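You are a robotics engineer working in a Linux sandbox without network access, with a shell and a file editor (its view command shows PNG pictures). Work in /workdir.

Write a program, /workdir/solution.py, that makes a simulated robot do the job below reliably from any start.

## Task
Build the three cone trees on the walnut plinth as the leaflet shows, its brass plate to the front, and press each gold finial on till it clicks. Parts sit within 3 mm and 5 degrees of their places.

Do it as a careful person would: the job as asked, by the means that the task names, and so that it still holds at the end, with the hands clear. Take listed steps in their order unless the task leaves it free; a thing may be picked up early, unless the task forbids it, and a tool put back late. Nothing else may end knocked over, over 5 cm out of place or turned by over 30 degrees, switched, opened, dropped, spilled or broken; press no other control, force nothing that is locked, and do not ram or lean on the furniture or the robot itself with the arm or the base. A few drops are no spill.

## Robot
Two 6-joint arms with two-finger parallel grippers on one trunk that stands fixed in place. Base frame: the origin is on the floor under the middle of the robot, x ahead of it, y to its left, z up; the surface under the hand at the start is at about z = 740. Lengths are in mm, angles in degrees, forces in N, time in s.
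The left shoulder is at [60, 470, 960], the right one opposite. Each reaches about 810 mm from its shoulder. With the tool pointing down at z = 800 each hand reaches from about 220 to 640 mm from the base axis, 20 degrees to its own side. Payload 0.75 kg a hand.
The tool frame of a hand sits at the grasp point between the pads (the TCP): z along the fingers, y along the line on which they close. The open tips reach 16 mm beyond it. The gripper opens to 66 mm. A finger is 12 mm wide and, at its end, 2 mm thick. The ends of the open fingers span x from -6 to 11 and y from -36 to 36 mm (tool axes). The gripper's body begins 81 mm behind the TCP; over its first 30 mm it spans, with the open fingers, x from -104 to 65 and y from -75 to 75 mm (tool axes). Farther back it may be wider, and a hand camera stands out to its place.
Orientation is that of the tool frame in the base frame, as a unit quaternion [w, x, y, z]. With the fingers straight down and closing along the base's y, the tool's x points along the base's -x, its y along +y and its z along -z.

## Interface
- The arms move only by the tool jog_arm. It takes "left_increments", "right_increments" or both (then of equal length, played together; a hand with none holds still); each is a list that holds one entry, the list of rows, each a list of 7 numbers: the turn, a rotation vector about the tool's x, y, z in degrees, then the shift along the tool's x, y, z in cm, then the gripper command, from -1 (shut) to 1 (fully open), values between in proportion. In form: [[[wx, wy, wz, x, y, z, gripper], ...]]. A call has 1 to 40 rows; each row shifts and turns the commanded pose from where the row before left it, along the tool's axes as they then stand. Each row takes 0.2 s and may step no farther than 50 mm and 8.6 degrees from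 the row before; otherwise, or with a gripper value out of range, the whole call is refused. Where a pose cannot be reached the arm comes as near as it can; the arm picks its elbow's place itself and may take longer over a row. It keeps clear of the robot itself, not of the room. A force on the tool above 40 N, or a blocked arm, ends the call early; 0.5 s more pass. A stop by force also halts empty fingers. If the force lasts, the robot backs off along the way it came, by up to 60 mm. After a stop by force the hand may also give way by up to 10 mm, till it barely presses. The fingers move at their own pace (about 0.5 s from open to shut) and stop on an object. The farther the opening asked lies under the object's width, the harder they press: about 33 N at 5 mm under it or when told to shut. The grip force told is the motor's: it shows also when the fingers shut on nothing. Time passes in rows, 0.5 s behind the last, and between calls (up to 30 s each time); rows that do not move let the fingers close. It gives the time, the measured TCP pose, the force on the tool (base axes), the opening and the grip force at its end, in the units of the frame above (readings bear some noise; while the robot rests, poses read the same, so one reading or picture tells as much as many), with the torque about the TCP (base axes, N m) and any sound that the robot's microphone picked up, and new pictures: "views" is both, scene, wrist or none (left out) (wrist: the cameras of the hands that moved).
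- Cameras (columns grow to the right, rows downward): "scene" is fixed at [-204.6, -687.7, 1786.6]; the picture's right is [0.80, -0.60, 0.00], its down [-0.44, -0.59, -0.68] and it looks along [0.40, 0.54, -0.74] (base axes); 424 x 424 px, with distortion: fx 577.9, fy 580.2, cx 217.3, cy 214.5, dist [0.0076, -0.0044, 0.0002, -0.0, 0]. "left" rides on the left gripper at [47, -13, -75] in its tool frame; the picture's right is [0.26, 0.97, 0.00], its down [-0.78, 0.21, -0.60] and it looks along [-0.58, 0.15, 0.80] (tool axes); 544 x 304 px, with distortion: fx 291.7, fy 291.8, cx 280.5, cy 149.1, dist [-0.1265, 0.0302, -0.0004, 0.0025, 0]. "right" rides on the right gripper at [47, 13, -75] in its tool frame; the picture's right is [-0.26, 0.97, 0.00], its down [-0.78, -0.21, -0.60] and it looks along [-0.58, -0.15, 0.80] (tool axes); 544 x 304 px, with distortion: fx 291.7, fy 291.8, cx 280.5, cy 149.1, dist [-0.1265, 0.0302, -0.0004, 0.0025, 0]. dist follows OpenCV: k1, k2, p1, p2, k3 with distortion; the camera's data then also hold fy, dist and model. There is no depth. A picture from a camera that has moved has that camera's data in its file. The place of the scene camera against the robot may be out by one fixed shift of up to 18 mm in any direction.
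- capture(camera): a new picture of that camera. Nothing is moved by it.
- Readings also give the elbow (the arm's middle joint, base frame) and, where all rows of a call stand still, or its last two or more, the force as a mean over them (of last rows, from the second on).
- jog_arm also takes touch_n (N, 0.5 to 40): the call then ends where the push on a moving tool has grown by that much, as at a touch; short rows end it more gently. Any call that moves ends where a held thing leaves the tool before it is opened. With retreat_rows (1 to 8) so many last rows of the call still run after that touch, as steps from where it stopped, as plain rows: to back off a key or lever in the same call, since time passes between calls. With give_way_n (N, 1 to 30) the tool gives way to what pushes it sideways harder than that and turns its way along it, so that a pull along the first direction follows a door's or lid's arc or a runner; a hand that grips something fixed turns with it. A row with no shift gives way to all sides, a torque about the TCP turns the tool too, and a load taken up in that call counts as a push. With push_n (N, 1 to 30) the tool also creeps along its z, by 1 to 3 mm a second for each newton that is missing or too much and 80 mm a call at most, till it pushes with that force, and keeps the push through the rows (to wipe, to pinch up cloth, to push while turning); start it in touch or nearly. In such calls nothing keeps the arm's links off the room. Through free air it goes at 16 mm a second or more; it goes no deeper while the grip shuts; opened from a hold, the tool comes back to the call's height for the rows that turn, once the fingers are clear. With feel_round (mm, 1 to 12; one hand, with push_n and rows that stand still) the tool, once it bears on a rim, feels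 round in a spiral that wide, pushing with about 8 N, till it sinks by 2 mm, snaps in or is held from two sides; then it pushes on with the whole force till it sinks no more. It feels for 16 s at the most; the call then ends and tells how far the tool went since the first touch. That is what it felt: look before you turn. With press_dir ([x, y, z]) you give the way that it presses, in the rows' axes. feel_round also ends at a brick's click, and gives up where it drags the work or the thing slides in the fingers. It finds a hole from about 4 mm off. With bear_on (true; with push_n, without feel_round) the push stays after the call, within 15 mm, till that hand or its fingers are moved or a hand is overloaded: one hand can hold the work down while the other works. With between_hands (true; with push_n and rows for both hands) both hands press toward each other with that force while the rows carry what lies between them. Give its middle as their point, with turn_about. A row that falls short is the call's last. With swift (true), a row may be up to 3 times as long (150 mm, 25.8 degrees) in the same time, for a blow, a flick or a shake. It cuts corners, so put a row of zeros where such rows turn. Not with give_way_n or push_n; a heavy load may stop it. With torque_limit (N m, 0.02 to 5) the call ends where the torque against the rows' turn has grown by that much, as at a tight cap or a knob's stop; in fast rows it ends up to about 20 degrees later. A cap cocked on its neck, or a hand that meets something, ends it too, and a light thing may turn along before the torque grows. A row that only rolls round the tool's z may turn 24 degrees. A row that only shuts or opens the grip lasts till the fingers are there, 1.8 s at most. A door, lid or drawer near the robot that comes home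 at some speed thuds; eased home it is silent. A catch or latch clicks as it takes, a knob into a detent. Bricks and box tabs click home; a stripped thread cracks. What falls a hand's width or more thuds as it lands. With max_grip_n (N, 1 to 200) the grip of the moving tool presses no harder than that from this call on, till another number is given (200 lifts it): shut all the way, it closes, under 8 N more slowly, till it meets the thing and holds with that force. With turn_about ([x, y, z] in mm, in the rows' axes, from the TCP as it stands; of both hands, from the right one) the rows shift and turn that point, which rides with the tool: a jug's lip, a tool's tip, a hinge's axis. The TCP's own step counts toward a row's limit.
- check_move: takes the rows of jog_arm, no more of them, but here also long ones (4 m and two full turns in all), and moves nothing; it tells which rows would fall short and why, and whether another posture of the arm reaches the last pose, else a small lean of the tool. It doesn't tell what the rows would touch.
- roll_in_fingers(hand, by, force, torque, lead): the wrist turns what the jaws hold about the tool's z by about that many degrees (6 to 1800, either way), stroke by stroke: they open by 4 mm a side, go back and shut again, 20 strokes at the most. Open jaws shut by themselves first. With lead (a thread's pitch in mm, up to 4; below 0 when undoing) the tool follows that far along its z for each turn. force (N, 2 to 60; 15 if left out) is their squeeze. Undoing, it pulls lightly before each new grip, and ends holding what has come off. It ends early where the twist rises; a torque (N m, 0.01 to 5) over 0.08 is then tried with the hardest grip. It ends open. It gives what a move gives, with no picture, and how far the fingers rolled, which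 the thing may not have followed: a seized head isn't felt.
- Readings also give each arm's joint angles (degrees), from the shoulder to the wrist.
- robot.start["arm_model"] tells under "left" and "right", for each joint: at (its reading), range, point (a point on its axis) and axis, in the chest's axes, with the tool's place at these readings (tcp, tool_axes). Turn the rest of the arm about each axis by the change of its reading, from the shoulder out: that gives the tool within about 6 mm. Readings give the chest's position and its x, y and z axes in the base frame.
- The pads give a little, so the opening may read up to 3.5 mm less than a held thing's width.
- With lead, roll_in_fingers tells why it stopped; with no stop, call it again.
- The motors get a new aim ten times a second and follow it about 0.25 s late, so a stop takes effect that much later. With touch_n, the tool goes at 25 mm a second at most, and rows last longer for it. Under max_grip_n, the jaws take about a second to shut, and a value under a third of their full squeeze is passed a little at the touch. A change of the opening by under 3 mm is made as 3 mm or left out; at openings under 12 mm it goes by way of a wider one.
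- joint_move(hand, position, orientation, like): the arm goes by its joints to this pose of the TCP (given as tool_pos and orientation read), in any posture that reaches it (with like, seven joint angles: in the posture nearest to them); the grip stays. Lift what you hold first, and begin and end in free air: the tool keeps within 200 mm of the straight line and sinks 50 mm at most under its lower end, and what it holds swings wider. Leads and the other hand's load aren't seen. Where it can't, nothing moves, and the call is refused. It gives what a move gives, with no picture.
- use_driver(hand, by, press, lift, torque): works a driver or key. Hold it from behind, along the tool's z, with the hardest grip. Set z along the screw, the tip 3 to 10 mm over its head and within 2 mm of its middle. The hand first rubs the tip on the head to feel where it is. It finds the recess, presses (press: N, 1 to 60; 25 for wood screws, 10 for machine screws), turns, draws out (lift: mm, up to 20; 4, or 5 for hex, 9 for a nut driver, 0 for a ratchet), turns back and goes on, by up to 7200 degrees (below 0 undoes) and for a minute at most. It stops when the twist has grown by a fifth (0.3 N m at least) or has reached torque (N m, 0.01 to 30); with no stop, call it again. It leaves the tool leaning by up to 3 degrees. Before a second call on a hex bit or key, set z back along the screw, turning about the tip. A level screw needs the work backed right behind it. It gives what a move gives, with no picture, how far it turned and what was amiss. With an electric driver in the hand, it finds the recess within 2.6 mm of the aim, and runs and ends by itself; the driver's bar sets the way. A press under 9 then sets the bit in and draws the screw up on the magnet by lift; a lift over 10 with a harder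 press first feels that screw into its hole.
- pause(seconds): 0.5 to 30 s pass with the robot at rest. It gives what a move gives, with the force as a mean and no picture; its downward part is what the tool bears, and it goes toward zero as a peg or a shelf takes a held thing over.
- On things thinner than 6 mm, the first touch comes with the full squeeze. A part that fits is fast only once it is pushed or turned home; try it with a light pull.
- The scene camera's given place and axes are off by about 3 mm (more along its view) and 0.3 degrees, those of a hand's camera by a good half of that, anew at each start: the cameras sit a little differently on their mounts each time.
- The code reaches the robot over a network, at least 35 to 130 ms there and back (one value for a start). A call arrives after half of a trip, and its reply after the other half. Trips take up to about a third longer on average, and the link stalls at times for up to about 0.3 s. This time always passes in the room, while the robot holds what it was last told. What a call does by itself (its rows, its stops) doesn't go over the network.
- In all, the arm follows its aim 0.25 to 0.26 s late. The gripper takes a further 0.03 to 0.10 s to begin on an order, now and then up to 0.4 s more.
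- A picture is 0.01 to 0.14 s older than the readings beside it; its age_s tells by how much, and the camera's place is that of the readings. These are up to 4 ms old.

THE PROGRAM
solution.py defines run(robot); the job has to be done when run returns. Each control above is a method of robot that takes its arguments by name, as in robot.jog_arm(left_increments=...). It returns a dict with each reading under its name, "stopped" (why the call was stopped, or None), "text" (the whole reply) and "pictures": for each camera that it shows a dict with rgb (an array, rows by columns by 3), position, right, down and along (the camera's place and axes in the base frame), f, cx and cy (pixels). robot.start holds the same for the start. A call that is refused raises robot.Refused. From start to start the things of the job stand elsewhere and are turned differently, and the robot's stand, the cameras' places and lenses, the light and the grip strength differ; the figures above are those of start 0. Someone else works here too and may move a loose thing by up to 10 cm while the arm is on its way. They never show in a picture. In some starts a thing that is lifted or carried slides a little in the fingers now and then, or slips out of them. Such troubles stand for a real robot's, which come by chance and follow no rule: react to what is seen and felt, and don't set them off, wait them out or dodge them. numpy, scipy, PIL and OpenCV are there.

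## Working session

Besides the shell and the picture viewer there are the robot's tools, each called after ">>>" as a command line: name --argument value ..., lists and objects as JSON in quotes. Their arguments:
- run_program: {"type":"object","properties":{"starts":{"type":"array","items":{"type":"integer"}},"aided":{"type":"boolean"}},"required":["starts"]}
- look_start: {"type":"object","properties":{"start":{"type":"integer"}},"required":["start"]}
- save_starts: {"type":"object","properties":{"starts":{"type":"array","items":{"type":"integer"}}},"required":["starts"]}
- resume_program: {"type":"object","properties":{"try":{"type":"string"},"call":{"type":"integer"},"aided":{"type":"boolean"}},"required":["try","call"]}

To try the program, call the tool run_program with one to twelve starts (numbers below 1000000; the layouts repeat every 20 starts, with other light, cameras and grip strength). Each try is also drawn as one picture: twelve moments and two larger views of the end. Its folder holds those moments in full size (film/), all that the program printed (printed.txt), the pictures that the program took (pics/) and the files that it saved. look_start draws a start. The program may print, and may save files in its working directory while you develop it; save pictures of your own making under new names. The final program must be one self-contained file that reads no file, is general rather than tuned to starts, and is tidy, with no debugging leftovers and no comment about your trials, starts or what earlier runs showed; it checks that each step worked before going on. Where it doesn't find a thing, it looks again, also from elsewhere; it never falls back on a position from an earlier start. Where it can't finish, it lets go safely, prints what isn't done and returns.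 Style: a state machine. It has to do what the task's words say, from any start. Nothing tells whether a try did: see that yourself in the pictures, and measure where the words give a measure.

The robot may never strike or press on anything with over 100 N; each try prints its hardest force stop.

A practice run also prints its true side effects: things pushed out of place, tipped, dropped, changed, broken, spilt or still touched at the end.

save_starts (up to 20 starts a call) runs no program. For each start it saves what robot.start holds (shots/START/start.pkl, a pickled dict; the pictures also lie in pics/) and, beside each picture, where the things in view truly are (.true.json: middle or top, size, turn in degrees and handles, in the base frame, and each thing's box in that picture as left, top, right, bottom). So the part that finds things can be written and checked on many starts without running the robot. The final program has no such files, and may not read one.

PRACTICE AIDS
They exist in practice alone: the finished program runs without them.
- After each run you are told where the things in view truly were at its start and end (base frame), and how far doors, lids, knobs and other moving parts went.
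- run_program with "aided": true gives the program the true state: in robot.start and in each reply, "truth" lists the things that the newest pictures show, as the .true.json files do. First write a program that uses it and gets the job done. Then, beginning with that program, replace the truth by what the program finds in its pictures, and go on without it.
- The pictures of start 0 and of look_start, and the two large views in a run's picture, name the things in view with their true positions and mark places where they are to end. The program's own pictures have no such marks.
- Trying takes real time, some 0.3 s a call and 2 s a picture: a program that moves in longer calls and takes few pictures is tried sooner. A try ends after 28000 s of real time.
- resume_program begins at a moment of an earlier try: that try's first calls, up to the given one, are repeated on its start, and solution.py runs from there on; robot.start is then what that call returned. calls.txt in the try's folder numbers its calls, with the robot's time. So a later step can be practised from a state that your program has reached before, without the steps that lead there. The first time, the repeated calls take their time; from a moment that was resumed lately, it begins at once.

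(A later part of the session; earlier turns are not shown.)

```bash
cd /workdir; for s in 115 101 103; do echo == $s; cat runs/039_start$s/printed.txt | head -20; grep -n "!!\|trouble\|Trouble" runs/039_start$s/log.txt | head -20; done; cat dev/wrap.py | head -120
```

```text
== 115
trouble: the fingers missed the small disc
trouble: the small disc has slid in the fingers
built [6, 6, 6] calls 1126 cpu 78 MB 330
508:      !! 888 None ['heard: snap']
547:      !! 929 None ['heard: snap']
587:      !! 971 None ['heard: snap']
== 101
trouble: the paisley cone did not go all the way down
built [6, 6, 6] calls 1089 cpu 85 MB 333
509:      !! 878 None ['heard: snap']
548:      !! 920 None ['heard: snap']
587:      !! 962 None ['heard: snap']
== 103
trouble: the long rod did not go all the way down
built [6, 6, 6] calls 1104 cpu 64 MB 312
500:      !! 910 None ['heard: snap']
540:      !! 951 None ['heard: snap']
580:      !! 993 None ['heard: snap']


# ===== development wrapper (not part of the final program)
import pickle, time, traceback, sys
np.set_printoptions(precision=1, suppress=True, linewidth=170)
LOGF = None
def log(*a): print(*a, file=LOGF, flush=True)
class Recorder:
    def __init__(s, robot):
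        s.robot, s.start, s.Refused, s.n, s.t = robot, robot.start, robot.Refused, 0, 0
        s.f = open('tape0000.pkl', 'wb'); pickle.dump(dict(robot.start), s.f); s.truth = []
    def __getattr__(s, name):
        def call(**k):
            r = getattr(s.robot, name)(**k); s.n += 1; s.t = r.get('t', s.t)
            if s.f.tell() > 33e6: s.f = open('tape%04d.pkl' % s.n, 'wb')
            pickle.dump((name, k, dict(r)), s.f); s.f.flush()
            if name == 'capture': s.truth = r.get('truth') or []
            odd = [l for l in r['text'].split('\n') if l.startswith('heard') or 'reach' in l]
            if r.get('stopped') or odd: log('      !!', s.n, r.get('stopped'), odd)
            return r
        return call
DEV = {}
def wrap(owner, name, after=None, before=None):
    fn = getattr(owner, name) if not isinstance(owner, dict) else owner[name]
    def w(*a, **k):
        if before: before(*a, **k)
        r = fn(*a, **k)
        if after: after(r, *a, **k)
        return r
    w.__name__ = name
    if isinstance(owner, dict): owner[name] = w
    else: setattr(owner, name, w)
def tilt(p): return angle_between(p.axis, UP)
def near_truth(name, P):
    T = [t for t in DEV['rec'].truth if name.split()[-1] in t['name']]
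    if not T: return ''
    t = min(T, key=lambda t: np.linalg.norm(np.array(t['centre']) - P)); return f"T{t['centre']} {t['tilt']}"
def instrument():
    rec = lambda: DEV['rec']
    for n in [n for n in ('calibrate survey choose approach grasp carry sight mate leave release recover finish press inspect straighten').split() if hasattr(Job, n)]:
        wrap(Job, n, before=lambda j, n=n: log(f'[{rec().n} t{rec().t:.0f} c{time.process_time():.0f}] {n}'))
    def chosen(r, j):
        m = j.move
        if m: log('   ==', m.hand.name, ('press ' if r.__name__ == 'press' else '') + m.part.kind.name, m.part.pose.foot, 'tilt %.0f' % tilt(m.part.pose), '->', m.tree, m.rest and (m.rest.foot, m.rest.axis), 'lean %.0f' % angle_between(-m.rot[:, 2], m.part.pose.axis), 'q', m.hand.kin.joints(m.rot, grip_pose(j.scene, m.part, m.rot)[0]))
    wrap(Job, 'choose', after=chosen, before=lambda j: open('state_%d.pkl' % rec().n, 'wb').write(freeze(j)))
    def stock(r, s, plan, held=None): log('   stock', len(s.loose), [(p.kind.name.split()[0][:5], *p.pose.foot.round().astype(int).tolist(), round(tilt(p.pose))) for p in s.loose], 'holes', s.holes.ravel())
    wrap(Scene, 'take_stock', after=stock)
    wrap(Job, 'review', before=lambda j: j.tours and log('   REVIEW', *[(p.middle() - h)[:2] for h, t in zip(j.scene.holes, j.scene.trees) for p in (t[3], t[5])]))
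    wrap(Job, 'plan_nudge', after=lambda m, j, tree, part: log('   NUDGE', m.hand.name, part.kind.name, tree, 'lean %.0f' % angle_between(-m.rot[:, 2], UP)))
    FITS = open('fits.pkl', 'wb')
    wrap(HandView, '__init__', after=lambda r, v, *a: setattr(v, 'n', rec().n))
    def record(who, r, shape, guess, views, spread, pivot):
        name = next((k.name for st in LEAFLET for k in st if k.shape is shape), None) or next(k for k, v in globals().items() if v is shape)
        vs = [(v.n, v.rot, v.eye, [(a, b, [x.corners.astype('f4') for x in c]) for a, b, c in v.screens], v.tool) for v in views]
        pickle.dump(dict(who=who, name=name, n=rec().n, guess=(guess.foot, guess.axis), spread=spread, pivot=pivot, views=vs, pose=(r[0].foot, r[0].axis), support=r[1], truth=rec().truth), FITS); FITS.flush()
    def fitted(r, shape, guess, views, spread, pivot=0.0):
        who = sys._getframe(2).f_code.co_name
        if who == 'look' and spread is IN_HAND: record(who, r, shape, guess, views, spread, pivot)
        if who in ('resting_pose', 'find_rods', '<listcomp>', '<genexpr>', 'look', 'fit_finial', 'find_fallen'): return
        record(who, r, shape, guess, views, spread, pivot)
        log('   fit', who, 'd', r[0].at(pivot) - guess.at(pivot), 'foot', r[0].foot, 'tilt %.1f sup %.2f' % (tilt(r[0]), r[1]), near_truth(DEV['job'].move.part.kind.name, r[0].foot) if DEV['job'].move else '')
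    wrap(globals(), 'fit_pose', after=fitted)
    def looked(r, h):
        p = h.load.pose; log('   held', rec().n, p.at(h.kind.grip), 'lean %.1f side %.1f sup %.2f' % (np.degrees(np.arctan2(-p.axis[0], -p.axis[2])), np.degrees(p.axis[1]), h.support), 'open', h.hand.opening, 'mid', h.pose().at(h.kind.shape.height / 2), near_truth(h.kind.name, h.pose().foot))
    wrap(Hold, 'look', after=looked)
    def held(r, h, hand, part): log('   grip', h.gripped.at(h.kind.grip), 'lean %.1f' % np.degrees(np.arctan2(-h.gripped.axis[0], -h.gripped.axis[2])), 'open', hand.opening, 'y off %.1f' % part.pose.within(*hand.pose()).at(h.kind.grip)[1])
    wrap(Hold, '__init__', after=held)
    def moved(r, h, foot, **k): DEV.setdefault('mv', []).append((foot[2], h.pose().foot - foot))
    wrap(Hold, 'move', after=moved)
    def flush(tag):
        def f(r, h, *a, **k): log('     ', tag, rec().n, r if r is not None else '', ' '.join('%.0f:(%.1f %.1f %.1f)' % (z, *e) for z, e in DEV.pop('mv', [])))
        return f
    wrap(Hold, 'sink', after=flush('sink')); wrap(Hold, 'centre', after=flush('centre'))
    wrap(globals(), 'collar_on', after=lambda r, cone, views: log('   collar', r and (r.foot - cone.top())[2]))
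    def pushed(r, hand, rot, pos, contact, force): log('      push', max(force), 'z %.1f' % (hand.pose()[1] + hand.pose()[0] @ contact)[2], hand.pose()[1] + hand.pose()[0] @ contact - pos - rot @ contact, np.array(hand.reply[hand.name + '_force']), hand.opening)
    wrap(Hand, 'push', after=pushed)
    def travelled(r, hand, corners, *a, **k):
        if DEV['job'].scene: log('      go', hand.name, len(corners), hand.q, 'miss', hand.pose()[1] - hand.kin.pose(corners[-1])[1])
    wrap(Hand, 'travel', after=travelled)
    wrap(Scene, 'sits', after=lambda r, s, tree, part, views: log('   book', tree, part.kind.name, r, len(views)))
    wrap(Trouble, '__init__', before=lambda s, *a: log('   TROUBLE', rec().n, *a))
    wrap(Job, '__init__', before=lambda j, r: DEV.update(job=j))
import io, base64, zlib
def freeze(job):
    class P(pickle.Pickler):
        def persistent_id(s, o):
            if o is DEV['rec']: return ('robot',)
            if isinstance(o, Kind): return ('kind',) + next((i, k) for i, st in enumerate(LEAFLET) for k, x in enumerate(st) if x is o)
            if isinstance(o, type) and o.__name__ in ('Job Hand Kinematics Scene Block Part Pose Move').split(): return ('cls', o.__name__)
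            if isinstance(o, dict) and 'text' in o or isinstance(o, View): return ('none',)
    f = io.BytesIO(); d = {k: v for k, v in job.__dict__.items() if k not in ('move', 'hold')}; P(f).dump(d); return f.getvalue()
def thaw(data):
    class U(pickle.Unpickler):
        def persistent_load(s, p):
            return {'robot': lambda: DEV['rec'], 'kind': lambda: LEAFLET[p[1]][p[2]], 'cls': lambda: globals()[p[1]], 'none': lambda: None}[p[0]]()
    return U(io.BytesIO(data)).load()
RESUME = None
def real_run(robot):
    job = Job(robot)
    if RESUME:
        job.__dict__.update(thaw(zlib.decompress(base64.b64decode(RESUME[1])))); robot.n = RESUME[0]
        for h in job.hands: h.read(robot.start) if h.name + '_opening' in robot.start else None; h.look()
        job.calibrate = job.choose
    job.run()
def run(robot):
    global LOGF
    LOGF = open('log.txt', 'w'); DEV['rec'] = Recorder(robot); instrument()
    try: real_run(DEV['rec'])
    except Exception:
        log(traceback.format_exc()); print(traceback.format_exc()[-200:])
    s = DEV['job'].scene
    print('built', [len(t) for t in s.trees] if s else None, 'calls', DEV['rec'].n, 'cpu %.0f' % time.process_time(), 'MB', __import__('resource').getrusage(0).ru_maxrss // 1024)
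```

```bash
cd /workdir; cat src/50_hand.py src/65_hold.py
```

```text
# ----------------------------------------------------------------------------- moving a hand

FRICTION = np.array([0.17, 0.37, 0.42, 0.16, 0.25, 0.18])
STIFFNESS = np.radians([43.0, 265.0, 227.0, 10.0, 37.0, 10.4])
# How far the joints give under the arm's weight when the upper arm, and when the forearm, is level.
DROOP = np.array([[0, 1.08, 0, 0, 0, 0], [0, 0.80, 0.37, 0, 0, 0]])
FULL_OPENING = 66.0
SLIDE = 3.0
PUSHES = (11, 17, 22, 26, 29)


class Hand:
    """Moves one arm. Each command leads the joints by the angles that weight and friction take up."""

    def __init__(self, robot, name):
        self.robot, self.name = robot, name
        self.kin = Kinematics(1 if name == "right" else -1)
        self.grip = 1.0
        self.lead = self.sense = self.sliding = np.zeros(6)
        self.clicked = False
        self.mounts = []
        self.view = None
        self.read(robot.start)

    def read(self, reply):
        self.reply = reply
        w, x, y, z = reply[self.name + "_orientation"]
        self.told = Rotation.from_quat([x, y, z, w]).as_matrix(), np.array(reply[self.name + "_tool_pos"], float)
        self.q = self.kin.read_joints(*self.told)
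        if np.isnan(self.q).any():
            self.q = np.delete(np.array(reply[self.name + "_joint angles"], float), 2)
        self.opening = float(reply[self.name + "_opening"])
        self.heard = "".join(line for line in reply["text"].splitlines() if line.startswith("heard"))
        self.clicked |= "snap" in self.heard or "click" in self.heard

    def pose(self):
        return self.kin.pose(self.q)

    def picture(self):
        """A new picture; each also tells once more how the camera is given to sit on the tool."""
        picture = self.robot.capture(camera=self.name)["pictures"][self.name]
        view, (rot, pos) = View(picture), self.told
        self.mounts.append((rot.T @ view.rot, (view.eye - pos) @ rot))
        return picture

    def fix_mount(self):
        rots, places = zip(*self.mounts)
        self.kin.mount = Rotation.from_matrix(rots).mean().as_matrix(), np.mean(places, 0)

    def look(self):
        self.view = HandView(self.picture(), self.kin, self.opening)
        self.q = self.view.q
        return self.view

    def friction(self, q):
        """The shoulder's friction grows with the arm's reach."""
        reach = np.linalg.norm((self.kin.chain(q)[1] - self.kin.shoulder)[:2])
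        return FRICTION + np.array([0, 0.00163 * reach, 0, 0, 0, 0])

    def rows_to(self, aims):
        """The rows that lead from the last command through some sets of joint angles."""
        track = [self.q + self.lead]
        for aim in aims:
            rot, pos = self.kin.read_pose(np.array([track[-1], aim]))
            size = max(np.linalg.norm(pos[1] - pos[0]) / 42, np.linalg.norm(turn_of(rot[0].T @ rot[1])) / 7.5)
            track += list(np.linspace(track[-1], aim, int(size) + 2)[1:])
        track = np.array(track)
        slopes = np.column_stack([track[:, 1] + UPPER_BEND, track[:, 1] + track[:, 2]])
        rot, pos = self.kin.read_pose(track - np.sin(np.radians(slopes)) @ DROOP)
        return [[*turn_of(rot[i].T @ rot[i + 1]), *((pos[i + 1] - pos[i]) @ rot[i] / 10), self.grip]
                for i in range(len(track) - 1)]

    def send(self, aims, rest=0, **options):
        """Commands the joint angles in turn, and then so many rows of rest."""
        rows = np.array(self.rows_to(aims) + [[0, 0, 0, 0, 0, 0, self.grip]] * rest, float).tolist()
        before, command = self.q, aims[-1] if len(aims) else self.q + self.lead
        for i in range(0, len(rows), 40):
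            try:
                self.read(self.robot.jog_arm(**{self.name + "_increments": [rows[i:i + 40]]}, views="none", **options))
            except self.robot.Refused as refusal:
                raise Trouble(f"a move was refused: {refusal}") from refusal
            stop = self.reply["stopped"] or "out of reach" * ("out of reach" in self.reply["text"])
            if stop:
                self.lead = self.sliding = np.zeros(6)
                raise Trouble(f"the {self.name} arm stopped early: {stop}")
        self.lead = command - self.q
        self.sliding = self.sense * (self.sense * (self.q - before) * JOINT_LEVERS > SLIDE)

    def make_up(self, share, expected=0.0):
        """Has the next commands make up for a share of the joints' lag that friction doesn't explain."""
        lag, friction = self.lead - expected, self.friction(self.q)
        explained = np.where(self.sliding != 0, self.sliding * friction, np.clip(lag, -friction, friction))
        self.lead = self.lead - share * (lag - explained)
        return share * (lag - explained)

    def aims_for(self, track):
        """The commands under which the joints follow a track of joint angles."""
        ways = np.diff(np.vstack([self.q, track]), axis=0) * JOINT_LEVERS
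        senses = np.clip(ways * len(track) / 0.3, -1, 1)
        self.sense = np.trunc(senses[-1])
        return [q + sense * self.friction(q) for q, sense in zip(track, senses)]

    def joints(self, rot, pos):
        q = self.kin.joints(rot, pos)
        if np.isnan(q).any():
            raise Trouble(f"a place is out of the {self.name} arm's reach")
        return q

    def slide(self, rot, pos, step=12.0, free=True, **options):
        """Moves the tool along the straight way to a true pose; free tells that it meets nothing."""
        rot0, pos0 = self.pose()
        swing, length = turn_of(rot @ rot0.T), np.linalg.norm(pos - pos0)
        count = int(max(length / step, np.linalg.norm(swing) / 4)) + 1
        t = np.arange(1, count + 1)[:, None] / count
        self.send(self.aims_for(self.joints(turn(t * swing) @ rot0, pos0 + t * (pos - pos0))), **options)
        if free:
            self.make_up(0.45 if length < 30 else 0.8)

    def settle(self, rot, pos, within, tries):
        """Corrects till the tool is at the pose."""
        for _ in range(tries):
            if np.linalg.norm(self.pose()[1] - pos) < within:
                break
            self.slide(rot, pos)

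    def pushing(self, rot, pos, contact, force):
        """The command under which a point of the tool pushes down with that force, in that pose."""
        q = self.joints(rot, pos)
        rots, places = self.kin.pose(q + 0.01 * np.vstack([np.zeros(6), np.eye(6)]))
        heights = (places + rots @ contact)[:, 2] / 1000
        torques = force * (heights[0] - heights[1:]) / np.radians(0.01)
        return q + np.sign(self.joints(rot, pos - UP) - q) * self.friction(q) + torques / STIFFNESS

    def push(self, rot, pos, contact, forces):
        """Goes through some forces, a row for each, at the height at which the tool is."""
        self.send([self.pushing(rot, pos * [1, 1, 0] + self.pose()[1] * UP, contact, force) for force in forces])

    def bear_down(self, rot, pos, contact):
        """Gives short pushes at a place, each harder than the last, till something is heard or the tool slides off."""
        self.push(rot, pos, contact, [1, 2])
        for force in PUSHES:
            now, place = self.pose()
            stray = place + now @ contact - pos - rot @ contact
            if self.clicked or self.heard or stray[2] < -10 or np.linalg.norm(stray[:2]) > 8:
                break
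            self.push(rot, pos, contact, force * np.array([0.35, 0.7, 1, 1, 0.4, 0]))
        self.relax()

    def relax(self):
        """Stops pushing on whatever the tool touches."""
        count = int(np.linalg.norm(self.lead * JOINT_LEVERS) / 8) + 1
        self.send(np.linspace(self.q + self.lead, self.q, count + 1)[1:])

    def travel(self, corners, pace=1.0):
        """Runs along straight lines in joint space, slowly at both ends."""
        corners = np.vstack([self.q, corners])
        fine = np.vstack([np.linspace(a, b, 60, endpoint=False) for a, b in zip(corners, corners[1:])] + [corners[-1]])
        rot, pos = self.kin.read_pose(fine)
        swing = np.linalg.norm(turn_of(np.swapaxes(rot[:-1], 1, 2) @ rot[1:]), axis=1)
        steps = np.maximum(np.linalg.norm(np.diff(pos, axis=0), axis=1), 5 * swing) + 1e-6
        done = np.cumsum(steps) - steps / 2
        speed = pace * np.minimum(32, 10 + 0.4 * np.minimum(done, steps.sum() - done))
        clock = np.concatenate([[0], np.cumsum(steps / speed)])
        ticks = np.linspace(0, clock[-1], int(clock[-1]) + 2)[1:]
        self.send(self.aims_for(np.column_stack([np.interp(ticks, clock, angles) for angles in fine.T])), rest=1)
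        self.make_up(1.0)

    def set_opening(self, width, rest=2, **options):
        self.grip = float(np.clip(2 * width / FULL_OPENING - 1, -1, 1))
        self.send([], rest, **options)


# ----------------------------------------------------------------------------- a part in the hand

IN_HAND = (0.8, 0.7, 0.8, 0.4, 0.8, 0.4)
SLID = (4.0, 0.7, 4.0, 1.0, 6.0, 1.0)
# Offsets to try at a mouth: along the camera's line of sight, which it judges worst, and across it.
PECKS = [(0, 0), (1.4, 0), (-1.4, 0), (0, 1.3), (0, -1.3), (2.9, 0), (-2.9, 0)]


class Hold:
    """A part in a hand's fingers; its moves are those of the part's foot."""

    def __init__(self, hand, part):
        self.hand, self.kind = hand, part.kind
        self.rot, pos = hand.pose()
        pose = part.pose.within(self.rot, pos)
        axis = unit(pose.axis * [1, 0, 1])
        self.gripped = Pose(pose.at(self.kind.grip) * [1, 0, 1] - self.kind.grip * axis, axis)
        self.load = Part(self.kind, self.gripped)

    def look(self):
        """A picture, in which the part's place in the fingers is measured anew."""
        view = self.hand.look()
        shape, views, pivot = self.kind.shape, [view.from_tool()], self.kind.grip
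        pose, support = fit_pose(shape, self.gripped, views, IN_HAND, pivot)
        swings = (0,) if support > 0.38 else (0, -15, 15, -30, 30, -45, 45)
        guesses = [self.gripped.stepped(np.array([0, 0, 0, 0, swing, 0.0]), pivot) for swing in swings]
        slid, better = max((fit_pose(shape, guess, views, SLID, pivot) for guess in guesses), key=lambda fit: fit[1])
        if better > max(support + 0.12, 0.35):
            pose = self.gripped = slid
        self.load.pose, self.support = pose, max(support, better)
        self.hand.view = view.past(Solid(self.load.surface()), *view.tool)
        return self.hand.view

    def firm(self):
        """Whether the fingers' opening tells that the part is between them."""
        return abs(self.hand.opening - self.kind.width) < 4.8

    def pose(self):
        return self.load.pose.moved(*self.hand.pose())

    def check(self, axis=UP):
        """Looks at the part, and aims the tool so that the part's axis is the given one."""
        view = self.look()
        now = self.rot @ self.load.pose.axis
        tilt = angle_between(now, axis)
        if not self.firm() or tilt > (3 if self.kind.role == "rod" else 12):
            raise Trouble(f"the {self.kind.name} has slid in the fingers")
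        if tilt > 0.7:
            self.rot = turn(tilt * unit(np.cross(now, axis))) @ self.rot
        return view

    def tool_place(self, foot):
        return foot - self.rot @ self.load.pose.foot

    def move(self, foot, **options):
        self.hand.slide(self.rot, self.tool_place(foot), **options)

    def rise(self, height):
        """Draws the part straight up till its foot is at that height."""
        foot = self.pose().foot
        for z in np.linspace(foot[2], height, max(int((height - foot[2]) / 10), 0) + 2)[1:]:
            self.move(foot * [1, 1, 0] + z * UP, step=5.0)

    def sink(self, start, end, step, patience):
        """Works the foot down a line to its end; False once it makes no headway so many times."""
        aim = lowest = self.pose().foot[2]
        stalls, strain = 0, np.zeros(6)
        while lowest > end[2] and stalls < patience:
            urge = 2.0 * max(stalls - 1, 0)
            aim = max(aim - step, lowest - max(step, 6) - urge, end[2] - 3.5 - urge)
            foot = end + (start - end) * np.clip((aim - end[2]) / (start[2] - end[2]), 0, 1)
            self.move(foot * [1, 1, 0] + aim * UP, step=5.0, free=False)
            height = self.pose().foot[2]
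            reached, wanted = (self.hand.joints(self.rot, self.tool_place(foot * [1, 1, 0] + z * UP)) for z in (height, aim))
            made_up = self.hand.make_up(0.45, (wanted - reached) * np.clip(1 - (lowest - height) / step, 0, 1))
            stalls = stalls + (height > aim + 3) if height > lowest - 0.8 else 0
            strain = strain + made_up if stalls else np.zeros(6)
            lowest = min(lowest, height)
        self.hand.lead = self.hand.lead + strain
        return lowest <= end[2]

    def enter(self, mouth):
        """Pecks about a mouth till the foot passes it; gives the place at which it did."""
        for along, across in PECKS:
            spot = mouth + along * np.cross(self.rot[:, 1], UP) + across * self.rot[:, 1] * [1, 1, 0]
            for above in (8, 5, 2.5):
                self.move(spot + above * UP)
            if self.sink(spot, spot - 4 * UP, 2.5, 3):
                return spot - 4 * UP
            self.move(spot + 5 * UP, free=False)
            self.check()
        raise Trouble(f"the {self.kind.name} did not go on")

    def set_down(self, start, seat):
        """Lowers the part till it is on its seat or bears on something; gives its height over the seat."""
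        near = seat + (start - seat) * min(0.9, 8 / (start[2] - seat[2]))
        if self.sink(start, near, 8, 5):
            self.sink(near, seat + UP, 2.5, 2)
        return self.pose().foot[2] - seat[2]

    def centre(self, foot):
        """Corrects till the foot hangs just at a place."""
        for _ in range(12):
            if np.linalg.norm((self.pose().foot - foot) * [1, 1, 0.3]) < 0.7:
                break
            self.move(foot)
```

```bash
cd /workdir; for s in 115 101 103; do echo == $s; n=$(grep -n "TROUBLE" runs/039_start$s/log.txt | head -1 | cut -d: -f1); sed -n "$((n-22)),$((n+30))p" runs/039_start$s/log.txt | grep -v "      go" | cut -c1-330; done
```

```text
== 115
   held 332 [1.6 0.1 7.7] lean 35.5 side 0.2 sup 0.57 open 20.5 mid [401.6  40.3 968.1] T[406.0, 38.0, 967.0] 0
      sink 338 True 792:(1.0 0.3 -0.6) 952:(0.7 0.3 1.4) 949:(0.1 0.4 0.3) 947:(0.2 -1.2 -0.1) 944:(1.3 1.2 -1.2) 942:(0.4 -0.3 -0.2) 939:(-0.1 -1.1 -0.6)
      sink 344 True 941:(1.0 0.3 -0.1) 938:(1.4 -0.1 1.2) 936:(0.7 -1.0 -0.3) 933:(0.1 -0.5 -0.2) 930:(-0.1 -1.2 -0.5) 928:(-0.1 -0.3 0.0)
      sink 359 True 920:(-0.3 -1.9 -0.2) 912:(-0.9 -0.9 0.1) 904:(-0.1 -0.4 0.0) 896:(0.3 0.1 0.8) 889:(0.4 0.2 -0.2) 881:(0.4 -0.0 -0.1) 873:(-0.2 0.8 -0.2) 865:(-1.5 -0.0 0.6) 857:(-0.2 -0.0 -0.6) 849:(0.2 -1.5 0.7) 842:(-0.1 -0.9 -0.2) 834:(0.8 0.3 -0.0) 826:(-0.9 -0.4 -0.2) 818:(0.2 0.5 0.6) 813:(-0.1 1.3 0.4)
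      sink 362 True 811:(-0.1 -0.9 1.0) 808:(-0.4 -0.3 1.2) 806:(0.3 -1.0 3.3)
[362 t460 c27] release
[365 t464 c27] inspect
   fit see_placed d [ 0.8 -1.   1.1] foot [402.1  41.  809.5] tilt 0.4 sup 0.51 T[406.0, 39.0, 818.0] 0
   book 1 large disc True 1
   book 1 large disc True 1
[366 t464 c27] choose
   == left small disc [409.1 317.  746.4] tilt 0 -> 0 None lean 25 q [ 34.7  25.4 120.9 -42.   33.4 111.1]
[366 t464 c27] sight
   fit measured d [-1.1 -0.6  1. ] foot [400.4 -62.9 844.7] tilt 0.3 sup 0.70 T[406.0, 39.0, 818.0] 0
[370 t472 c28] approach
   fit approach d [0.7 0.1 0.7] foot [409.8 317.1 747.2] tilt 0.1 sup 0.53 T[414.0, 315.0, 756.0] 0
[373 t478 c28] grasp
   grip [3.2 0.  9. ] lean 25.0 open 0.0 y off 1.1
   TROUBLE 378 the fingers missed the small disc
[378 t484 c28] recover
[382 t490 c28] survey
   fit find_plinth d [0.7 0.1 0.4] foot [ 400.3 -117.5  774.4] tilt 90.0 sup 0.68 T[406.0, 39.0, 818.0] 0
   stock 11 [('broca', 286, -213, 746, 0), ('paisl', 533, -236, 745, 0), ('strip', 402, -223, 746, 0), ('small', 366, 345, 746, 0), ('mediu', 285, 287, 747, 0), ('colla', 332, 457, 746, 0), ('colla', 535, 367, 746, 0), ('colla', 428, 479, 746, 0), ('finia', 311, -328, 746, 0), ('finia', 491, -328, 746, 0), ('finia', 401, -328, 7
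[429 t564 c37] choose
== 101
   fit find_plinth d [-1.   0.1  0.4] foot [ 412.6 -269.5  774.4] tilt 90.0 sup 0.62 
   stock 9 [('broca', 299, -367, 746, 0), ('paisl', 534, -364, 745, 0), ('strip', 404, -340, 746, 0), ('colla', 525, 322, 746, 0), ('colla', 544, 107, 746, 0), ('colla', 354, 335, 746, 0), ('finia', 325, -482, 746, 0), ('finia', 481, -469, 757, 90), ('finia', 429, -457, 756, 90)] holes [ 412.1 -214.9  774.4  411.  -109.9  774.4 
[550 t685 c41] choose
   == right paisley cone [ 533.8 -364.5  745.4] tilt 0 -> 1 None lean 25 q [ 12.1  21.7 106.3  -3.   31.4  13.8]
[550 t685 c42] sight
   fit measured d [ 4.  -2.2  0.7] foot [ 413.9 -111.4  884.6] tilt 1.2 sup 0.56 T[524.0, -366.0, 806.0] 0
[554 t701 c42] approach
   fit approach d [ 0.9 -0.7  0.1] foot [ 534.7 -365.4  745.5] tilt 0.1 sup 0.85 T[524.0, -366.0, 806.0] 0
[557 t706 c42] grasp
   grip [1.4 0.  6.2] lean 24.9 open 31.6 y off 1.0
[563 t714 c42] carry
   held 564 [1.  0.1 6.5] lean 23.9 side 0.0 sup 0.70 open 31.6 mid [ 535.5 -366.4  849.5] T[524.0, -367.0, 850.0] 0
[564 t714 c42] mate
   held 566 [1.2 0.1 6.4] lean 24.2 side -0.0 sup 0.76 open 31.6 mid [ 413.  -111.6 1023. ] T[406.0, -111.0, 1022.0] 1
      sink 588 True 790:(-0.4 -0.4 -1.2) 950:(2.1 -0.7 -0.3) 941:(0.3 -0.2 -0.0) 933:(-0.2 0.4 -0.8) 925:(0.5 -0.3 -0.4) 917:(-0.2 -0.2 -0.6) 909:(-0.2 -0.1 0.2) 901:(0.5 0.1 -0.1) 893:(-0.9 0.8 0.0) 886:(0.4 -0.4 0.3) 878:(-1.0 0.5 -0.3) 870:(-0.4 0.1 0.0) 862:(-0.1 -0.9 -0.2) 854:(-0.1 0.1 -0.2) 846:(0.5 -0.4 0.8) 839:(0.2 0.3
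      sink 591 False 819:(1.7 1.0 2.5) 816:(3.6 2.9 5.2) 815:(2.5 1.1 6.1)
   TROUBLE 591 the paisley cone did not go all the way down
[591 t743 c42] recover
[593 t746 c42] survey
   fit find_plinth d [-0.8  0.   0.3] foot [ 412.9 -269.5  774.3] tilt 90.0 sup 0.57 T[289.0, -365.0, 786.0] 0
   stock 8 [('broca', 298, -367, 746, 0), ('strip', 405, -340, 746, 0), ('colla', 545, 107, 746, 0), ('colla', 525, 321, 746, 0), ('colla', 354, 334, 746, 0), ('finia', 325, -482, 746, 0), ('finia', 430, -457, 757, 90), ('finia', 481, -469, 757, 90)] holes [ 412.3 -215.   774.3  411.2 -110.   774.3  410.    -5.   774.3]
[640 t823 c60] inspect
== 103
   == left long rod [595.1  61.3 746.2] tilt 0 -> 1 None lean 35 q [37.6 54.3 57.2 -1.3 34.5  1.1]
[48 t78 c16] sight
   fit measured d [ 1.1 -0.1  0.7] foot [461.9  -9.5 774.7] tilt 0.0 sup 0.95 T[590.0, -10.0, 822.0] 0
[53 t101 c16] approach
   fit approach d [0.1 0.1 0.1] foot [595.2  61.2 746.3] tilt 0.2 sup 0.76 T[590.0, 60.0, 842.0] 0
[56 t105 c16] grasp
   grip [1.5 0.  5.9] lean 34.9 open 8.6 y off -0.0
[66 t116 c16] carry
   held 67 [1.6 0.8 5.8] lean 34.0 side 0.8 sup 0.80 open 8.6 mid [596.3  61.4 889.7] T[590.0, -10.0, 822.0] 0
[67 t116 c16] mate
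   held 69 [1.6 0.8 5.8] lean 34.0 side 0.8 sup 0.89 open 8.6 mid [461.8  -9.2 889.5] T[456.0, -10.0, 889.0] 1
      sink 77 False 755:(-0.8 -0.0 -2.9) 764:(-0.3 -0.2 -0.9) 773:(-2.0 1.1 -3.8) 782:(1.5 0.0 2.1) 791:(1.4 -1.4 1.9) 783:(-1.6 -0.2 -0.3) 780:(-0.0 -0.4 0.2) 777:(-0.0 0.6 -0.4) 774:(-0.7 0.1 -0.7) 772:(-0.4 -0.6 1.7) 769:(0.6 -1.7 4.3) 768:(1.7 -2.1 6.0) 765:(1.6 -2.3 7.9)
   held 79 [1.5 0.8 5.9] lean 34.9 side 0.4 sup 0.90 open 8.6 mid [461.3  -9.8 871.8] T[457.0, -11.0, 871.0] 3
      sink 88 False 780:(-1.1 1.0 -4.5) 783:(-0.9 2.1 -5.3) 780:(0.9 0.5 -0.8) 777:(1.1 -0.4 2.4) 777:(0.6 0.5 0.6) 775:(-0.8 -0.5 -0.2) 772:(1.2 -1.1 1.7) 770:(2.1 -2.4 4.0) 768:(1.9 -2.2 5.7) 765:(2.7 -2.3 7.8)
   held 90 [1.5 0.6 5.9] lean 35.5 side -0.3 sup 0.84 open 8.6 mid [463.3 -10.9 872.4] T[461.0, -14.0, 872.0] 6
      sink 98 True 780:(0.0 0.6 -3.8) 783:(-0.5 0.2 -4.3) 780:(-0.6 0.4 -1.4) 777:(0.5 -1.6 2.2) 777:(0.3 -1.0 1.1) 774:(0.9 1.3 -0.6) 772:(0.6 1.2 1.8) 769:(1.3 -0.5 2.8) 767:(1.5 -0.3 0.9)
      sink 104 False 760:(1.3 -0.5 5.8) 758:(1.9 -1.5 7.9) 758:(1.5 -1.6 7.9) 756:(1.6 -1.6 9.9) 754:(2.0 -1.8 11.7) 751:(2.5 -2.8 13.7)
   TROUBLE 104 the long rod did not go all the way down
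[104 t148 c16] recover
[108 t153 c16] carry
   held 109 [1.8 0.6 5.7] lean 39.9 side 0.0 sup 0.89 open 8.6 mid [465.4 -12.6 886.9] T[461.0, -15.0, 886.0] 5
   fit gauge d [ 1.4 -1.  -0.4] foot [344.2  23.5 953.9] tilt 6.0 sup 0.69 T[345.0, 16.0, 1049.0] 6
   held 116 [0.6 0.9 7. ] lean 40.8 side 0.5 sup 0.94 open 8.6 mid [ 351.7   17.  1049.1] T[345.0, 16.0, 1049.0] 6
[116 t165 c16] sight
   held 118 [0.6 0.9 7. ] lean 40.9 side 0.6 sup 0.81 open 8.6 mid [452.2  94.4 890.5] T[447.0, 93.0, 890.0] 28
   held 120 [0.6 0.9 7. ] lean 40.9 side 0.6 sup 0.89 open 8.6 mid [379.  -45.9 841.3] T[373.0, -46.0, 842.0] 15
   fit measured d [-3.2  1.7 -1. ] foot [458.7  -7.8 773.7] tilt 0.0 sup 0.71 T[373.0, -46.0, 842.0] 15
[120 t170 c17] mate
   held 122 [0.6 0.9 7. ] lean 40.9 side 0.6 sup 0.92 open 8.6 mid [458.8  -7.2 886.6] T[453.0, -8.0, 886.0] 0
      sink 129 False 774:(-1.6 1.8 -8.9) 783:(-1.3 -0.4 0.6) 792:(0.3 -0.0 -0.8) 782:(-1.2 1.2 -1.6) 779:(-1.2 -0.7 -0.7) 776:(0.1 0.4 -0.1) 774:(1.3 -1.0 0.9) 771:(1.3 -0.8 3.4) 769:(1.5 -1.1 5.9) 766:(2.0 -2.6 7.6)
   held 131 [0.6 0.9 7. ] lean 40.8 side 0.6 sup 0.85 open 8.6 mid [458.5  -7.5 869.5] T[452.0, -9.0, 869.0] 1
      sink 139 False 779:(-0.2 0.6 -5.2) 782:(-0.9 0.3 -4.8) 779:(0.5 -0.6 0.6) 776:(1.2 -1.9 1.6) 775:(0.0 -0.2 -0.0) 773:(0.5 -0.5 1.5) 770:(1.7 -1.7 3.6) 768:(1.7 -1.8 6.0) 766:(1.6 -1.8 8.1)
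   held 141 [0.6 0.9 7. ] lean 40.8 side 0.6 sup 0.87 open 8.6 mid [459.3  -9.9 873.6] T[453.0, -11.0, 874.0] 1
      sink 148 True 779:(-0.9 -0.9 -1.2) 782:(-0.1 0.0 -2.8) 779:(-0.4 0.1 0.9) 776:(-0.9 -1.0 1.2) 775:(-0.7 -0.2 -0.6) 772:(-0.3 -0.0 0.4) 770:(0.3 0.3 2.3) 767:(0.6 0.3 0.3)
      sink 150 True 760:(0.7 0.0 1.3) 756:(0.7 -0.2 1.2)
      sink 153 True 755:(0.7 -0.2 -0.1) 752:(1.0 -0.9 1.5) 750:(0.9 -0.5 2.8)
[153 t198 c17] release
[156 t202 c17] inspect
   fit see_placed d [0.2 0.4 0. ] foot [458.8  -7.4 751.7] tilt 0.1 sup 0.82 T[453.0, -9.0, 848.0] 0
   book 1 long rod True 1
   book 1 long rod True 1
[157 t202 c17] choose
```

```bash
cd /workdir; cat src/10_geometry.py src/20_arm.py src/25_gripper.py src/30_view.py src/35_shape.py
```

```text
import contextlib
import copy
import dataclasses
import functools
import itertools

import numpy as np
import cv2
from scipy.optimize import least_squares
from scipy.sparse.csgraph import dijkstra
from scipy.spatial import ConvexHull
from scipy.spatial.transform import Rotation

UP = np.array([0.0, 0.0, 1.0])


# ----------------------------------------------------------------------------- geometry

def turn(vector):
    """Rotation matrix of a rotation vector in degrees."""
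    return Rotation.from_rotvec(np.radians(vector)).as_matrix()


def turn_of(matrix):
    """Rotation vector, in degrees, of a rotation matrix."""
    return np.degrees(Rotation.from_matrix(matrix).as_rotvec())


def about(axis, degrees):
    """Rotation matrices about a coordinate axis (0, 1 or 2)."""
    a = np.radians(np.asarray(degrees, float))
    i, j = (axis + 1) % 3, (axis + 2) % 3
    m = np.zeros(a.shape + (3, 3))
    m[..., axis, axis] = 1
    m[..., i, i] = m[..., j, j] = np.cos(a)
    m[..., j, i] = np.sin(a)
    m[..., i, j] = -np.sin(a)
    return m


def unit(v):
    return v / (np.linalg.norm(v, axis=-1, keepdims=True) + 1e-12)


def angle_between(a, b):
    return float(np.degrees(np.arccos(np.clip(unit(a) @ unit(b), -1, 1))))


def frame_of(axis):
    """A rotation whose z is the given axis."""
    x = np.cross([0.0, 1.0, 0.0], axis) if abs(axis[2]) > 0.7 else np.cross(axis, UP)
    x = unit(x)
    return np.column_stack([x, np.cross(axis, x), axis])


def heading(degrees):
    a = np.radians(degrees)
    return np.stack([np.cos(a), np.sin(a), np.zeros_like(a)], -1)


def attitude(azimuth, lean):
    """Tool pointing down, then leant by `lean` so that the fingers point toward `azimuth`."""
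    return about(2, azimuth) @ about(1, 180.0 - np.asarray(lean, float))


class Solid:
    """A convex body, given by its corners."""

    def __init__(self, corners):
        hull = ConvexHull(np.asarray(corners, float))
        self.corners = hull.points[hull.vertices]
        self.planes = np.unique(np.round(hull.equations, 5), axis=0)

    def distance(self, points):
        """Signed distance of points, never overestimated."""
        return (points @ self.planes[:, :3].T + self.planes[:, 3]).max(-1)

    def blocks(self, eye, points, grow=0.0):
        """Which of the sight lines from eye to the points pass through the body."""
        start = self.planes[:, :3] @ eye + self.planes[:, 3] - grow
        rate = (points - eye) @ self.planes[:, :3].T
        t = -start / np.where(np.abs(rate) < 1e-9, 1e-9, rate)
        enter = np.where(rate < 0, t, 0.0).max(-1)
        leave = np.where(rate >= 0, t, 1.0).min(-1)
        return np.maximum(enter, 0.0) < np.minimum(leave, 1.0)


def box(xs, ys, zs):
    return np.array([[x, y, z] for x in xs for y in ys for z in zs], float)


# ----------------------------------------------------------------------------- the arms

UPPER_ARM = np.array([59.55, 0.0, 300.0])
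UPPER_BEND = np.degrees(np.arctan2(UPPER_ARM[0], UPPER_ARM[2]))
FOREARM = 300.0
WRIST_TO_TCP = 199.7
JOINT_LOW = np.array([-150.0, -95.0, 14.0, -115.0, 16.0, -168.0])
JOINT_HIGH = np.array([150.0, 66.0, 160.0, 115.0, 118.0, 168.0])
JOINT_LEVERS = np.array([9.0, 9.0, 7.0, 3.5, 4.0, 2.5])
# What a calibration holds: joint offsets, shift and tilt of the shoulder, turn and shift of
# the camera on its mount, and the sag of the wrist under the gripper's weight.
CAL_START = np.array([0.0] * 17 + [0.3])
CAL_SPREAD = np.array([1, .5, .5, 3, 2, 3, 5, 5, 8, .3, .3, .15, .15, .15, 1.3, 1.3, 1.3, .15])


class Kinematics:
    """One arm: where its motors say the tool is, and where it truly is once calibrated."""

    def __init__(self, side):
        self.side = side
        self.shoulder = np.array([60.0, -470.0 * side, 960.0])
        self.cal = CAL_START.copy()
        self.mount = None

    def chain(self, q):
        """Elbow, wrist, forearm frame and tool rotation for joint angles."""
        s = self.side
        upper = about(2, s * q[..., 0]) @ about(1, q[..., 1])
        elbow = self.shoulder + upper @ UPPER_ARM
        fore = upper @ about(1, q[..., 2]) @ about(2, s * q[..., 3])
        tool = fore @ about(1, q[..., 4]) @ about(2, s * q[..., 5])
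        return elbow, elbow + FOREARM * fore[..., 2], fore, tool

    def read_pose(self, q):
        _, wrist, _, tool = self.chain(q)
        return tool, wrist + WRIST_TO_TCP * tool[..., 2]

    def read_joints(self, rot, pos):
        """Inverse of read_pose; NaN where the pose is out of reach."""
        w = pos - WRIST_TO_TCP * rot[..., 2] - self.shoulder
        d, a, b = np.linalg.norm(w, axis=-1), np.linalg.norm(UPPER_ARM), FOREARM
        azimuth = np.degrees(np.arctan2(w[..., 1], w[..., 0]))
        slope = np.degrees(np.arctan2(np.hypot(w[..., 0], w[..., 1]), w[..., 2]))
        with np.errstate(invalid="ignore"):
            upper = slope - np.degrees(np.arccos((a * a + d * d - b * b) / (2 * a * d)))
            fore = slope + np.degrees(np.arccos((b * b + d * d - a * a) / (2 * b * d)))
        upper = upper - UPPER_BEND
        m = np.swapaxes(about(2, azimuth) @ about(1, fore), -1, -2) @ rot
        roll = np.degrees(np.arctan2(m[..., 1, 2], m[..., 0, 2]))
        pitch = np.degrees(np.arccos(np.clip(m[..., 2, 2], -1, 1)))
        spin = np.degrees(np.arctan2(m[..., 2, 1], -m[..., 2, 0]))
        s = self.side
        return np.stack([s * azimuth, upper, fore - upper, s * roll, pitch, s * spin], -1)

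    def joint_errors(self, q, cal):
        _, _, fore, tool = self.chain(q)
        moment = np.cross(tool @ np.array([-0.16, 0.0, 0.72]), -UP)
        axes = np.stack([self.side * fore[..., 2], fore[..., 1], self.side * tool[..., 2]], -2)
        sag = cal[17] * (axes @ moment[..., None])[..., 0]
        return cal[:6] + np.concatenate([np.zeros_like(sag), sag], -1)

    def pose(self, q, cal=None):
        """True rotation and position of the tool."""
        cal = self.cal if cal is None else cal
        rot, pos = self.read_pose(q + self.joint_errors(q, cal))
        tilt = about(0, cal[9]) @ about(1, cal[10])
        return tilt @ rot, (pos - self.shoulder) @ tilt.T + self.shoulder + cal[6:9]

    def joints(self, rot, pos):
        """Inverse of pose; NaN where the pose is out of reach or near a joint's limit."""
        tilt = about(0, self.cal[9]) @ about(1, self.cal[10])
        pos = (pos - self.shoulder - self.cal[6:9]) @ tilt + self.shoulder
        q = self.read_joints(tilt.T @ rot, pos)
        q = q - self.joint_errors(q - self.cal[:6], self.cal)
        allowed = ((q > JOINT_LOW) & (q < JOINT_HIGH)).all(-1)
        return np.where(allowed[..., None], q, np.nan)

    def lens(self, cal=None):
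        """True rotation and position of the camera in the tool's axes."""
        cal = self.cal if cal is None else cal
        return self.mount[0] @ turn(cal[11:14]), self.mount[1] + cal[14:17]

    def camera(self, q, cal=None):
        """True rotation and position of the camera."""
        (rot, pos), (lens_rot, lens_pos) = self.pose(q, cal), self.lens(cal)
        return rot @ lens_rot, pos + rot @ lens_pos

    def joints_of(self, view):
        """The joint angles at which a picture was taken, from its camera's given place."""
        rot = view.rot @ self.mount[0].T
        return self.read_joints(rot, view.eye - rot @ self.mount[1])


@functools.lru_cache(maxsize=None)
def gripper_solids(opening, side):
    """The gripper as convex bodies in the tool's axes: the fingers first, then the body."""
    half = opening / 2
    bodies = []
    for s in (1, -1):
        sections = [((-1, 8), 0, 2, 16.5), ((-8, 12), 0, 9, 0), ((-24, 25), 3.5, 29, -35), ((-29, 29), 5, 29, -50)]
        bodies.append(np.vstack([box(xs, (s * (half + a), s * (half + b)), (z,)) for xs, a, b, z in sections]))
    bodies += [box((-22, 21), (s * (half - 4), s * (half + 29)), (-73, -52)) for s in (1, -1)]
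    bodies.append(box((-25, 23), (-75, 75), (-100, -73)))
    bodies.append(box((-40, 12), (-16, 16), (-135, -85)))
    bodies.append([[x, y, z] for x, z in ((-104, -96), (-64, -113), (-74, -135), (-112, -118), (-40, -135))
                   for y in (-22, 22)])
    bodies.append(box((23, 64), (13 * side - 11, 13 * side + 11), (-93, -71)))
    bodies.append(np.vstack([40 * heading(np.arange(0, 360, 45.0)) + z * UP for z in (-135, -230)]))
    return [Solid(corners) for corners in bodies]


@functools.lru_cache(maxsize=None)
def gripper_points(opening, side):
    """Points spread over the gripper's outside: those of the fingers, and those of the body."""
    solids, groups = gripper_solids(opening, side), []
    for solid in solids:
        triangles = solid.corners[ConvexHull(solid.corners).simplices]
        shares = np.array([[a, b, 24 - a - b] for a in range(25) for b in range(25 - a)]) / 24
        points = (shares @ triangles).reshape(-1, 3)
        points = points[np.unique(np.floor(points / 10), axis=0, return_index=True)[1]]
        points = points[np.min([other.distance(points) for other in solids], 0) > -1]
        groups.append(np.vstack([solid.corners, points]))
    return np.vstack(groups[:2]), np.vstack(groups[2:])


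# ----------------------------------------------------------------------------- pictures

GAMMA = 2.2


def sample(image, uv):
    """Bilinear look-up of an image at pixel positions of any shape."""
    flat = uv.reshape(-1, 2).astype(np.float32)
    count = len(flat)
    padded = np.zeros((count // 1024 + 1, 1024, 2), np.float32)
    padded.reshape(-1, 2)[:count] = flat
    out = cv2.remap(image, padded, None, cv2.INTER_LINEAR, borderMode=cv2.BORDER_REPLICATE)
    return out.reshape((-1,) + image.shape[2:])[:count].reshape(uv.shape[:-1] + image.shape[2:])


class View:
    """A picture with the place of its camera and of the grippers that may hide things in it."""

    def __init__(self, picture):
        self.rgb = np.ascontiguousarray(picture["rgb"])
        self.size = np.array(self.rgb.shape[1::-1], float)
        self.focal = np.array([picture["f"], picture.get("fy", picture["f"])], float)
        self.centre = np.array([picture["cx"], picture["cy"]], float)
        self.dist = np.array(picture.get("dist", np.zeros(5)), float)
        axes = np.column_stack([picture["right"], picture["down"], picture["along"]])
        self.rot = Rotation.from_matrix(axes).as_matrix()
        self.eye = np.array(picture["position"], float)
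        self.screens = []
        self.light = cv2.GaussianBlur((self.rgb.astype(np.float32) / 255) ** GAMMA, (0, 0), 0.6)
        self.grey = self.light.mean(2)
        self.level = cv2.GaussianBlur(self.grey, (0, 0), 2.5) + 0.012

    def pixels(self, local):
        """Pixels of points given in the camera's axes; far outside for points it cannot see."""
        z = np.maximum(local[..., 2], 1e-3)
        x, y = np.clip(local[..., 0] / z, -1.6, 1.6), np.clip(local[..., 1] / z, -1.6, 1.6)
        k1, k2, p1, p2, k3 = self.dist
        r = x * x + y * y
        gain = 1 + r * (k1 + r * (k2 + r * k3))
        u = x * gain + 2 * p1 * x * y + p2 * (r + 2 * x * x)
        v = y * gain + 2 * p2 * x * y + p1 * (r + 2 * y * y)
        uv = np.stack([u, v], -1) * self.focal + self.centre
        return np.where(local[..., 2:] > 5, uv, -1e4)

    def project(self, points):
        return self.pixels((points - self.eye) @ self.rot)

    def rays(self, uv):
        matrix = np.array([[self.focal[0], 0, self.centre[0]], [0, self.focal[1], self.centre[1]], [0, 0, 1]])
        xy = cv2.undistortPoints(np.asarray(uv, float).reshape(-1, 1, 2), matrix, self.dist)[:, 0]
        return unit(np.column_stack([xy, np.ones(len(xy))])) @ self.rot.T

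    def on_level(self, uv, height):
        """Where the pixels' rays meet a level plane."""
        rays = self.rays(uv)
        return self.eye + rays * ((height - self.eye[2]) / np.minimum(rays[:, 2], -1e-3))[:, None]

    def inside(self, uv, border=3.0):
        return ((uv >= border) & (uv <= self.size - 1 - border)).all(-1)

    def sees(self, points, border=3.0):
        """Which points lie in the picture with no gripper before them."""
        seen = self.inside(self.project(points), border)
        for rot, pos, solids in self.screens:
            eye, local = (self.eye - pos) @ rot, (points - pos) @ rot
            for solid in solids:
                seen &= ~solid.blocks(eye, local, 0.8)
        return seen


class HandView(View):
    """A picture of a hand's camera, placed by the arm's calibration."""

    def __init__(self, picture, kin, opening):
        super().__init__(picture)
        self.kin, self.q, self.opening = kin, kin.joints_of(self), opening
        self.place()

    def place(self):
        self.rot, self.eye = self.kin.camera(self.q)
        self.tool = self.kin.pose(self.q)
        self.screens = [(*self.tool, gripper_solids(round(self.opening), self.kin.side)[:2])]

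    def past(self, solid, rot=np.eye(3), pos=np.zeros(3)):
        """The same picture, with a body that hides what lies behind it."""
        view = copy.copy(self)
        view.screens = self.screens + [(rot, pos, [solid])]
        return view

    def from_tool(self):
        """The same picture, placed in the tool's axes."""
        view = copy.copy(self)
        view.rot, view.eye = self.kin.lens()
        view.screens = [(np.eye(3), np.zeros(3), solids) for _, _, solids in self.screens]
        return view


# ----------------------------------------------------------------------------- turned shapes

FAR = 30.0


class Shape:
    """A part turned about its z axis. The profile (radius, height) runs anticlockwise.

    Its smooth corners show only as outlines, its ragged ones give no edge to go by."""

    GRID = 0.25

    def __init__(self, profile, smooth=(), ragged=()):
        self.profile = np.array(profile, float)
        self.smooth, self.ragged = set(smooth), set(ragged)
        self.radius, self.height = self.profile.max(0)
        step = np.roll(self.profile, -1, 0) - self.profile
        self.normals = unit(np.column_stack([step[:, 1], -step[:, 0]]))
        cells = np.ceil(np.array([self.radius, self.height]) / self.GRID).astype(int) + 5
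        mask = np.zeros(cells[::-1], np.uint8)
        cv2.fillPoly(mask, [np.round(self.profile / self.GRID + [0, 2]).astype(np.int32)], 1)
        self.filled = cv2.erode(mask, np.ones((3, 3), np.uint8)) > 0
        self.outline = self.profile[1:-1]
        solid = np.vstack([[0, 0], self.outline, [0, self.height]])
        mask = np.ones((2 * int(self.height + 2 * FAR), 2 * int(self.radius + FAR)), np.uint8)
        cv2.fillPoly(mask, [np.round(2 * (solid + [0, FAR])).astype(np.int32)], 0)
        self.gaps = cv2.distanceTransform(mask, cv2.DIST_L2, 5) / 2

    def distance(self, radius, height):
        """How far points lie outside the shape with its bore filled in, up to FAR."""
        rows, cols = self.gaps.shape
        return self.gaps[np.clip(2 * (height + FAR) + 0.5, 0, rows - 1).astype(int),
                         np.minimum(2 * radius + 0.5, cols - 1).astype(int)]

    def surface(self, spacing=9.0):
        """Points spread over the outside."""
        points = []
        for (r, z), (r2, z2) in zip(self.outline, np.vstack([self.outline[1:], [0, self.height]])):
            for t in np.arange(0, 1, spacing / max(np.hypot(r2 - r, z2 - z), spacing)):
                radius = r + t * (r2 - r)
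                around = heading(np.linspace(0, 360, int(7 * radius / spacing) + 3, endpoint=False))
                points.append(radius * around + (z + t * (z2 - z)) * UP)
        return np.vstack(points + [self.height * UP])

    def unhidden(self, points, eye):
        """Which points of its surface the shape itself leaves in sight."""
        steps = np.arange(0.7, min(2.5 * self.radius + 15, 90), 0.9)
        walk = points[:, None] + unit(eye - points)[:, None] * steps[:, None]
        rows, cols = self.filled.shape
        r = np.minimum(np.hypot(walk[..., 0], walk[..., 1]) / self.GRID + 0.5, cols - 1).astype(int)
        z = np.clip(walk[..., 2] / self.GRID + 2.5, 0, rows - 1).astype(int)
        return ~self.filled[z, r].any(1)

    def edges(self, eye, spacing):
        """Points and tangents of the rims and outlines seen from the eye."""
        reach, bearing = np.hypot(eye[0], eye[1]) + 1e-9, np.degrees(np.arctan2(eye[1], eye[0]))
        points, tangents = [], []
        count = len(self.profile)
        for i, (r, z) in enumerate(self.profile):
            r2, z2 = self.profile[(i + 1) % count]
            if r > 0 and i not in self.ragged:
                n = int(np.clip(2 * np.pi * r / spacing, 16, 64))
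                around = heading(bearing + (np.arange(n) + 0.5) * 360 / n)
                if i in self.smooth:
                    facing = self.normals[[i - 1, i]] @ [around @ eye - r, np.full(n, eye[2] - z)]
                    around = around[facing[0] * facing[1] < 0]
                points.append(r * around + z * UP)
                tangents.append(np.cross(UP, around))
            nr, nz = self.normals[i]
            cosine = (r - nz * (eye[2] - z) / nr) / reach if nr > 0.05 else 2.0
            if abs(cosine) < 1 and not self.ragged & {i, i + 1}:
                n = int(np.clip(np.hypot(r2 - r, z2 - z) / spacing, 1, 40))
                t = ((np.arange(n) + 0.5) / n)[:, None]
                for sign in (1, -1):
                    out = heading(bearing + sign * np.degrees(np.arccos(cosine)))
                    a, b = r * out + z * UP, r2 * out + z2 * UP
                    points.append(a + t * (b - a))
                    tangents.append(np.tile(unit(b - a), (n, 1)))
        points, tangents = np.concatenate(points), np.concatenate(tangents)
        keep = self.unhidden(points, eye)
        return points[keep], tangents[keep]


class Oblong:
    """The rim of a level face, as a shape whose axis runs along the face's middle."""

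    def __init__(self, width, length):
        self.radius, self.height = width / 2, length

    def edges(self, eye, spacing):
        corners = box((-self.radius, self.radius), (0,), (0, self.height))[[0, 1, 3, 2]]
        sides = np.roll(corners, -1, 0) - corners
        counts = (np.linalg.norm(sides, axis=1) / spacing).astype(int)
        points = [corner + np.linspace(0.02, 0.98, n)[:, None] * side for corner, side, n in zip(corners, sides, counts)]
        return np.vstack(points), np.repeat(unit(sides), counts, 0)
```

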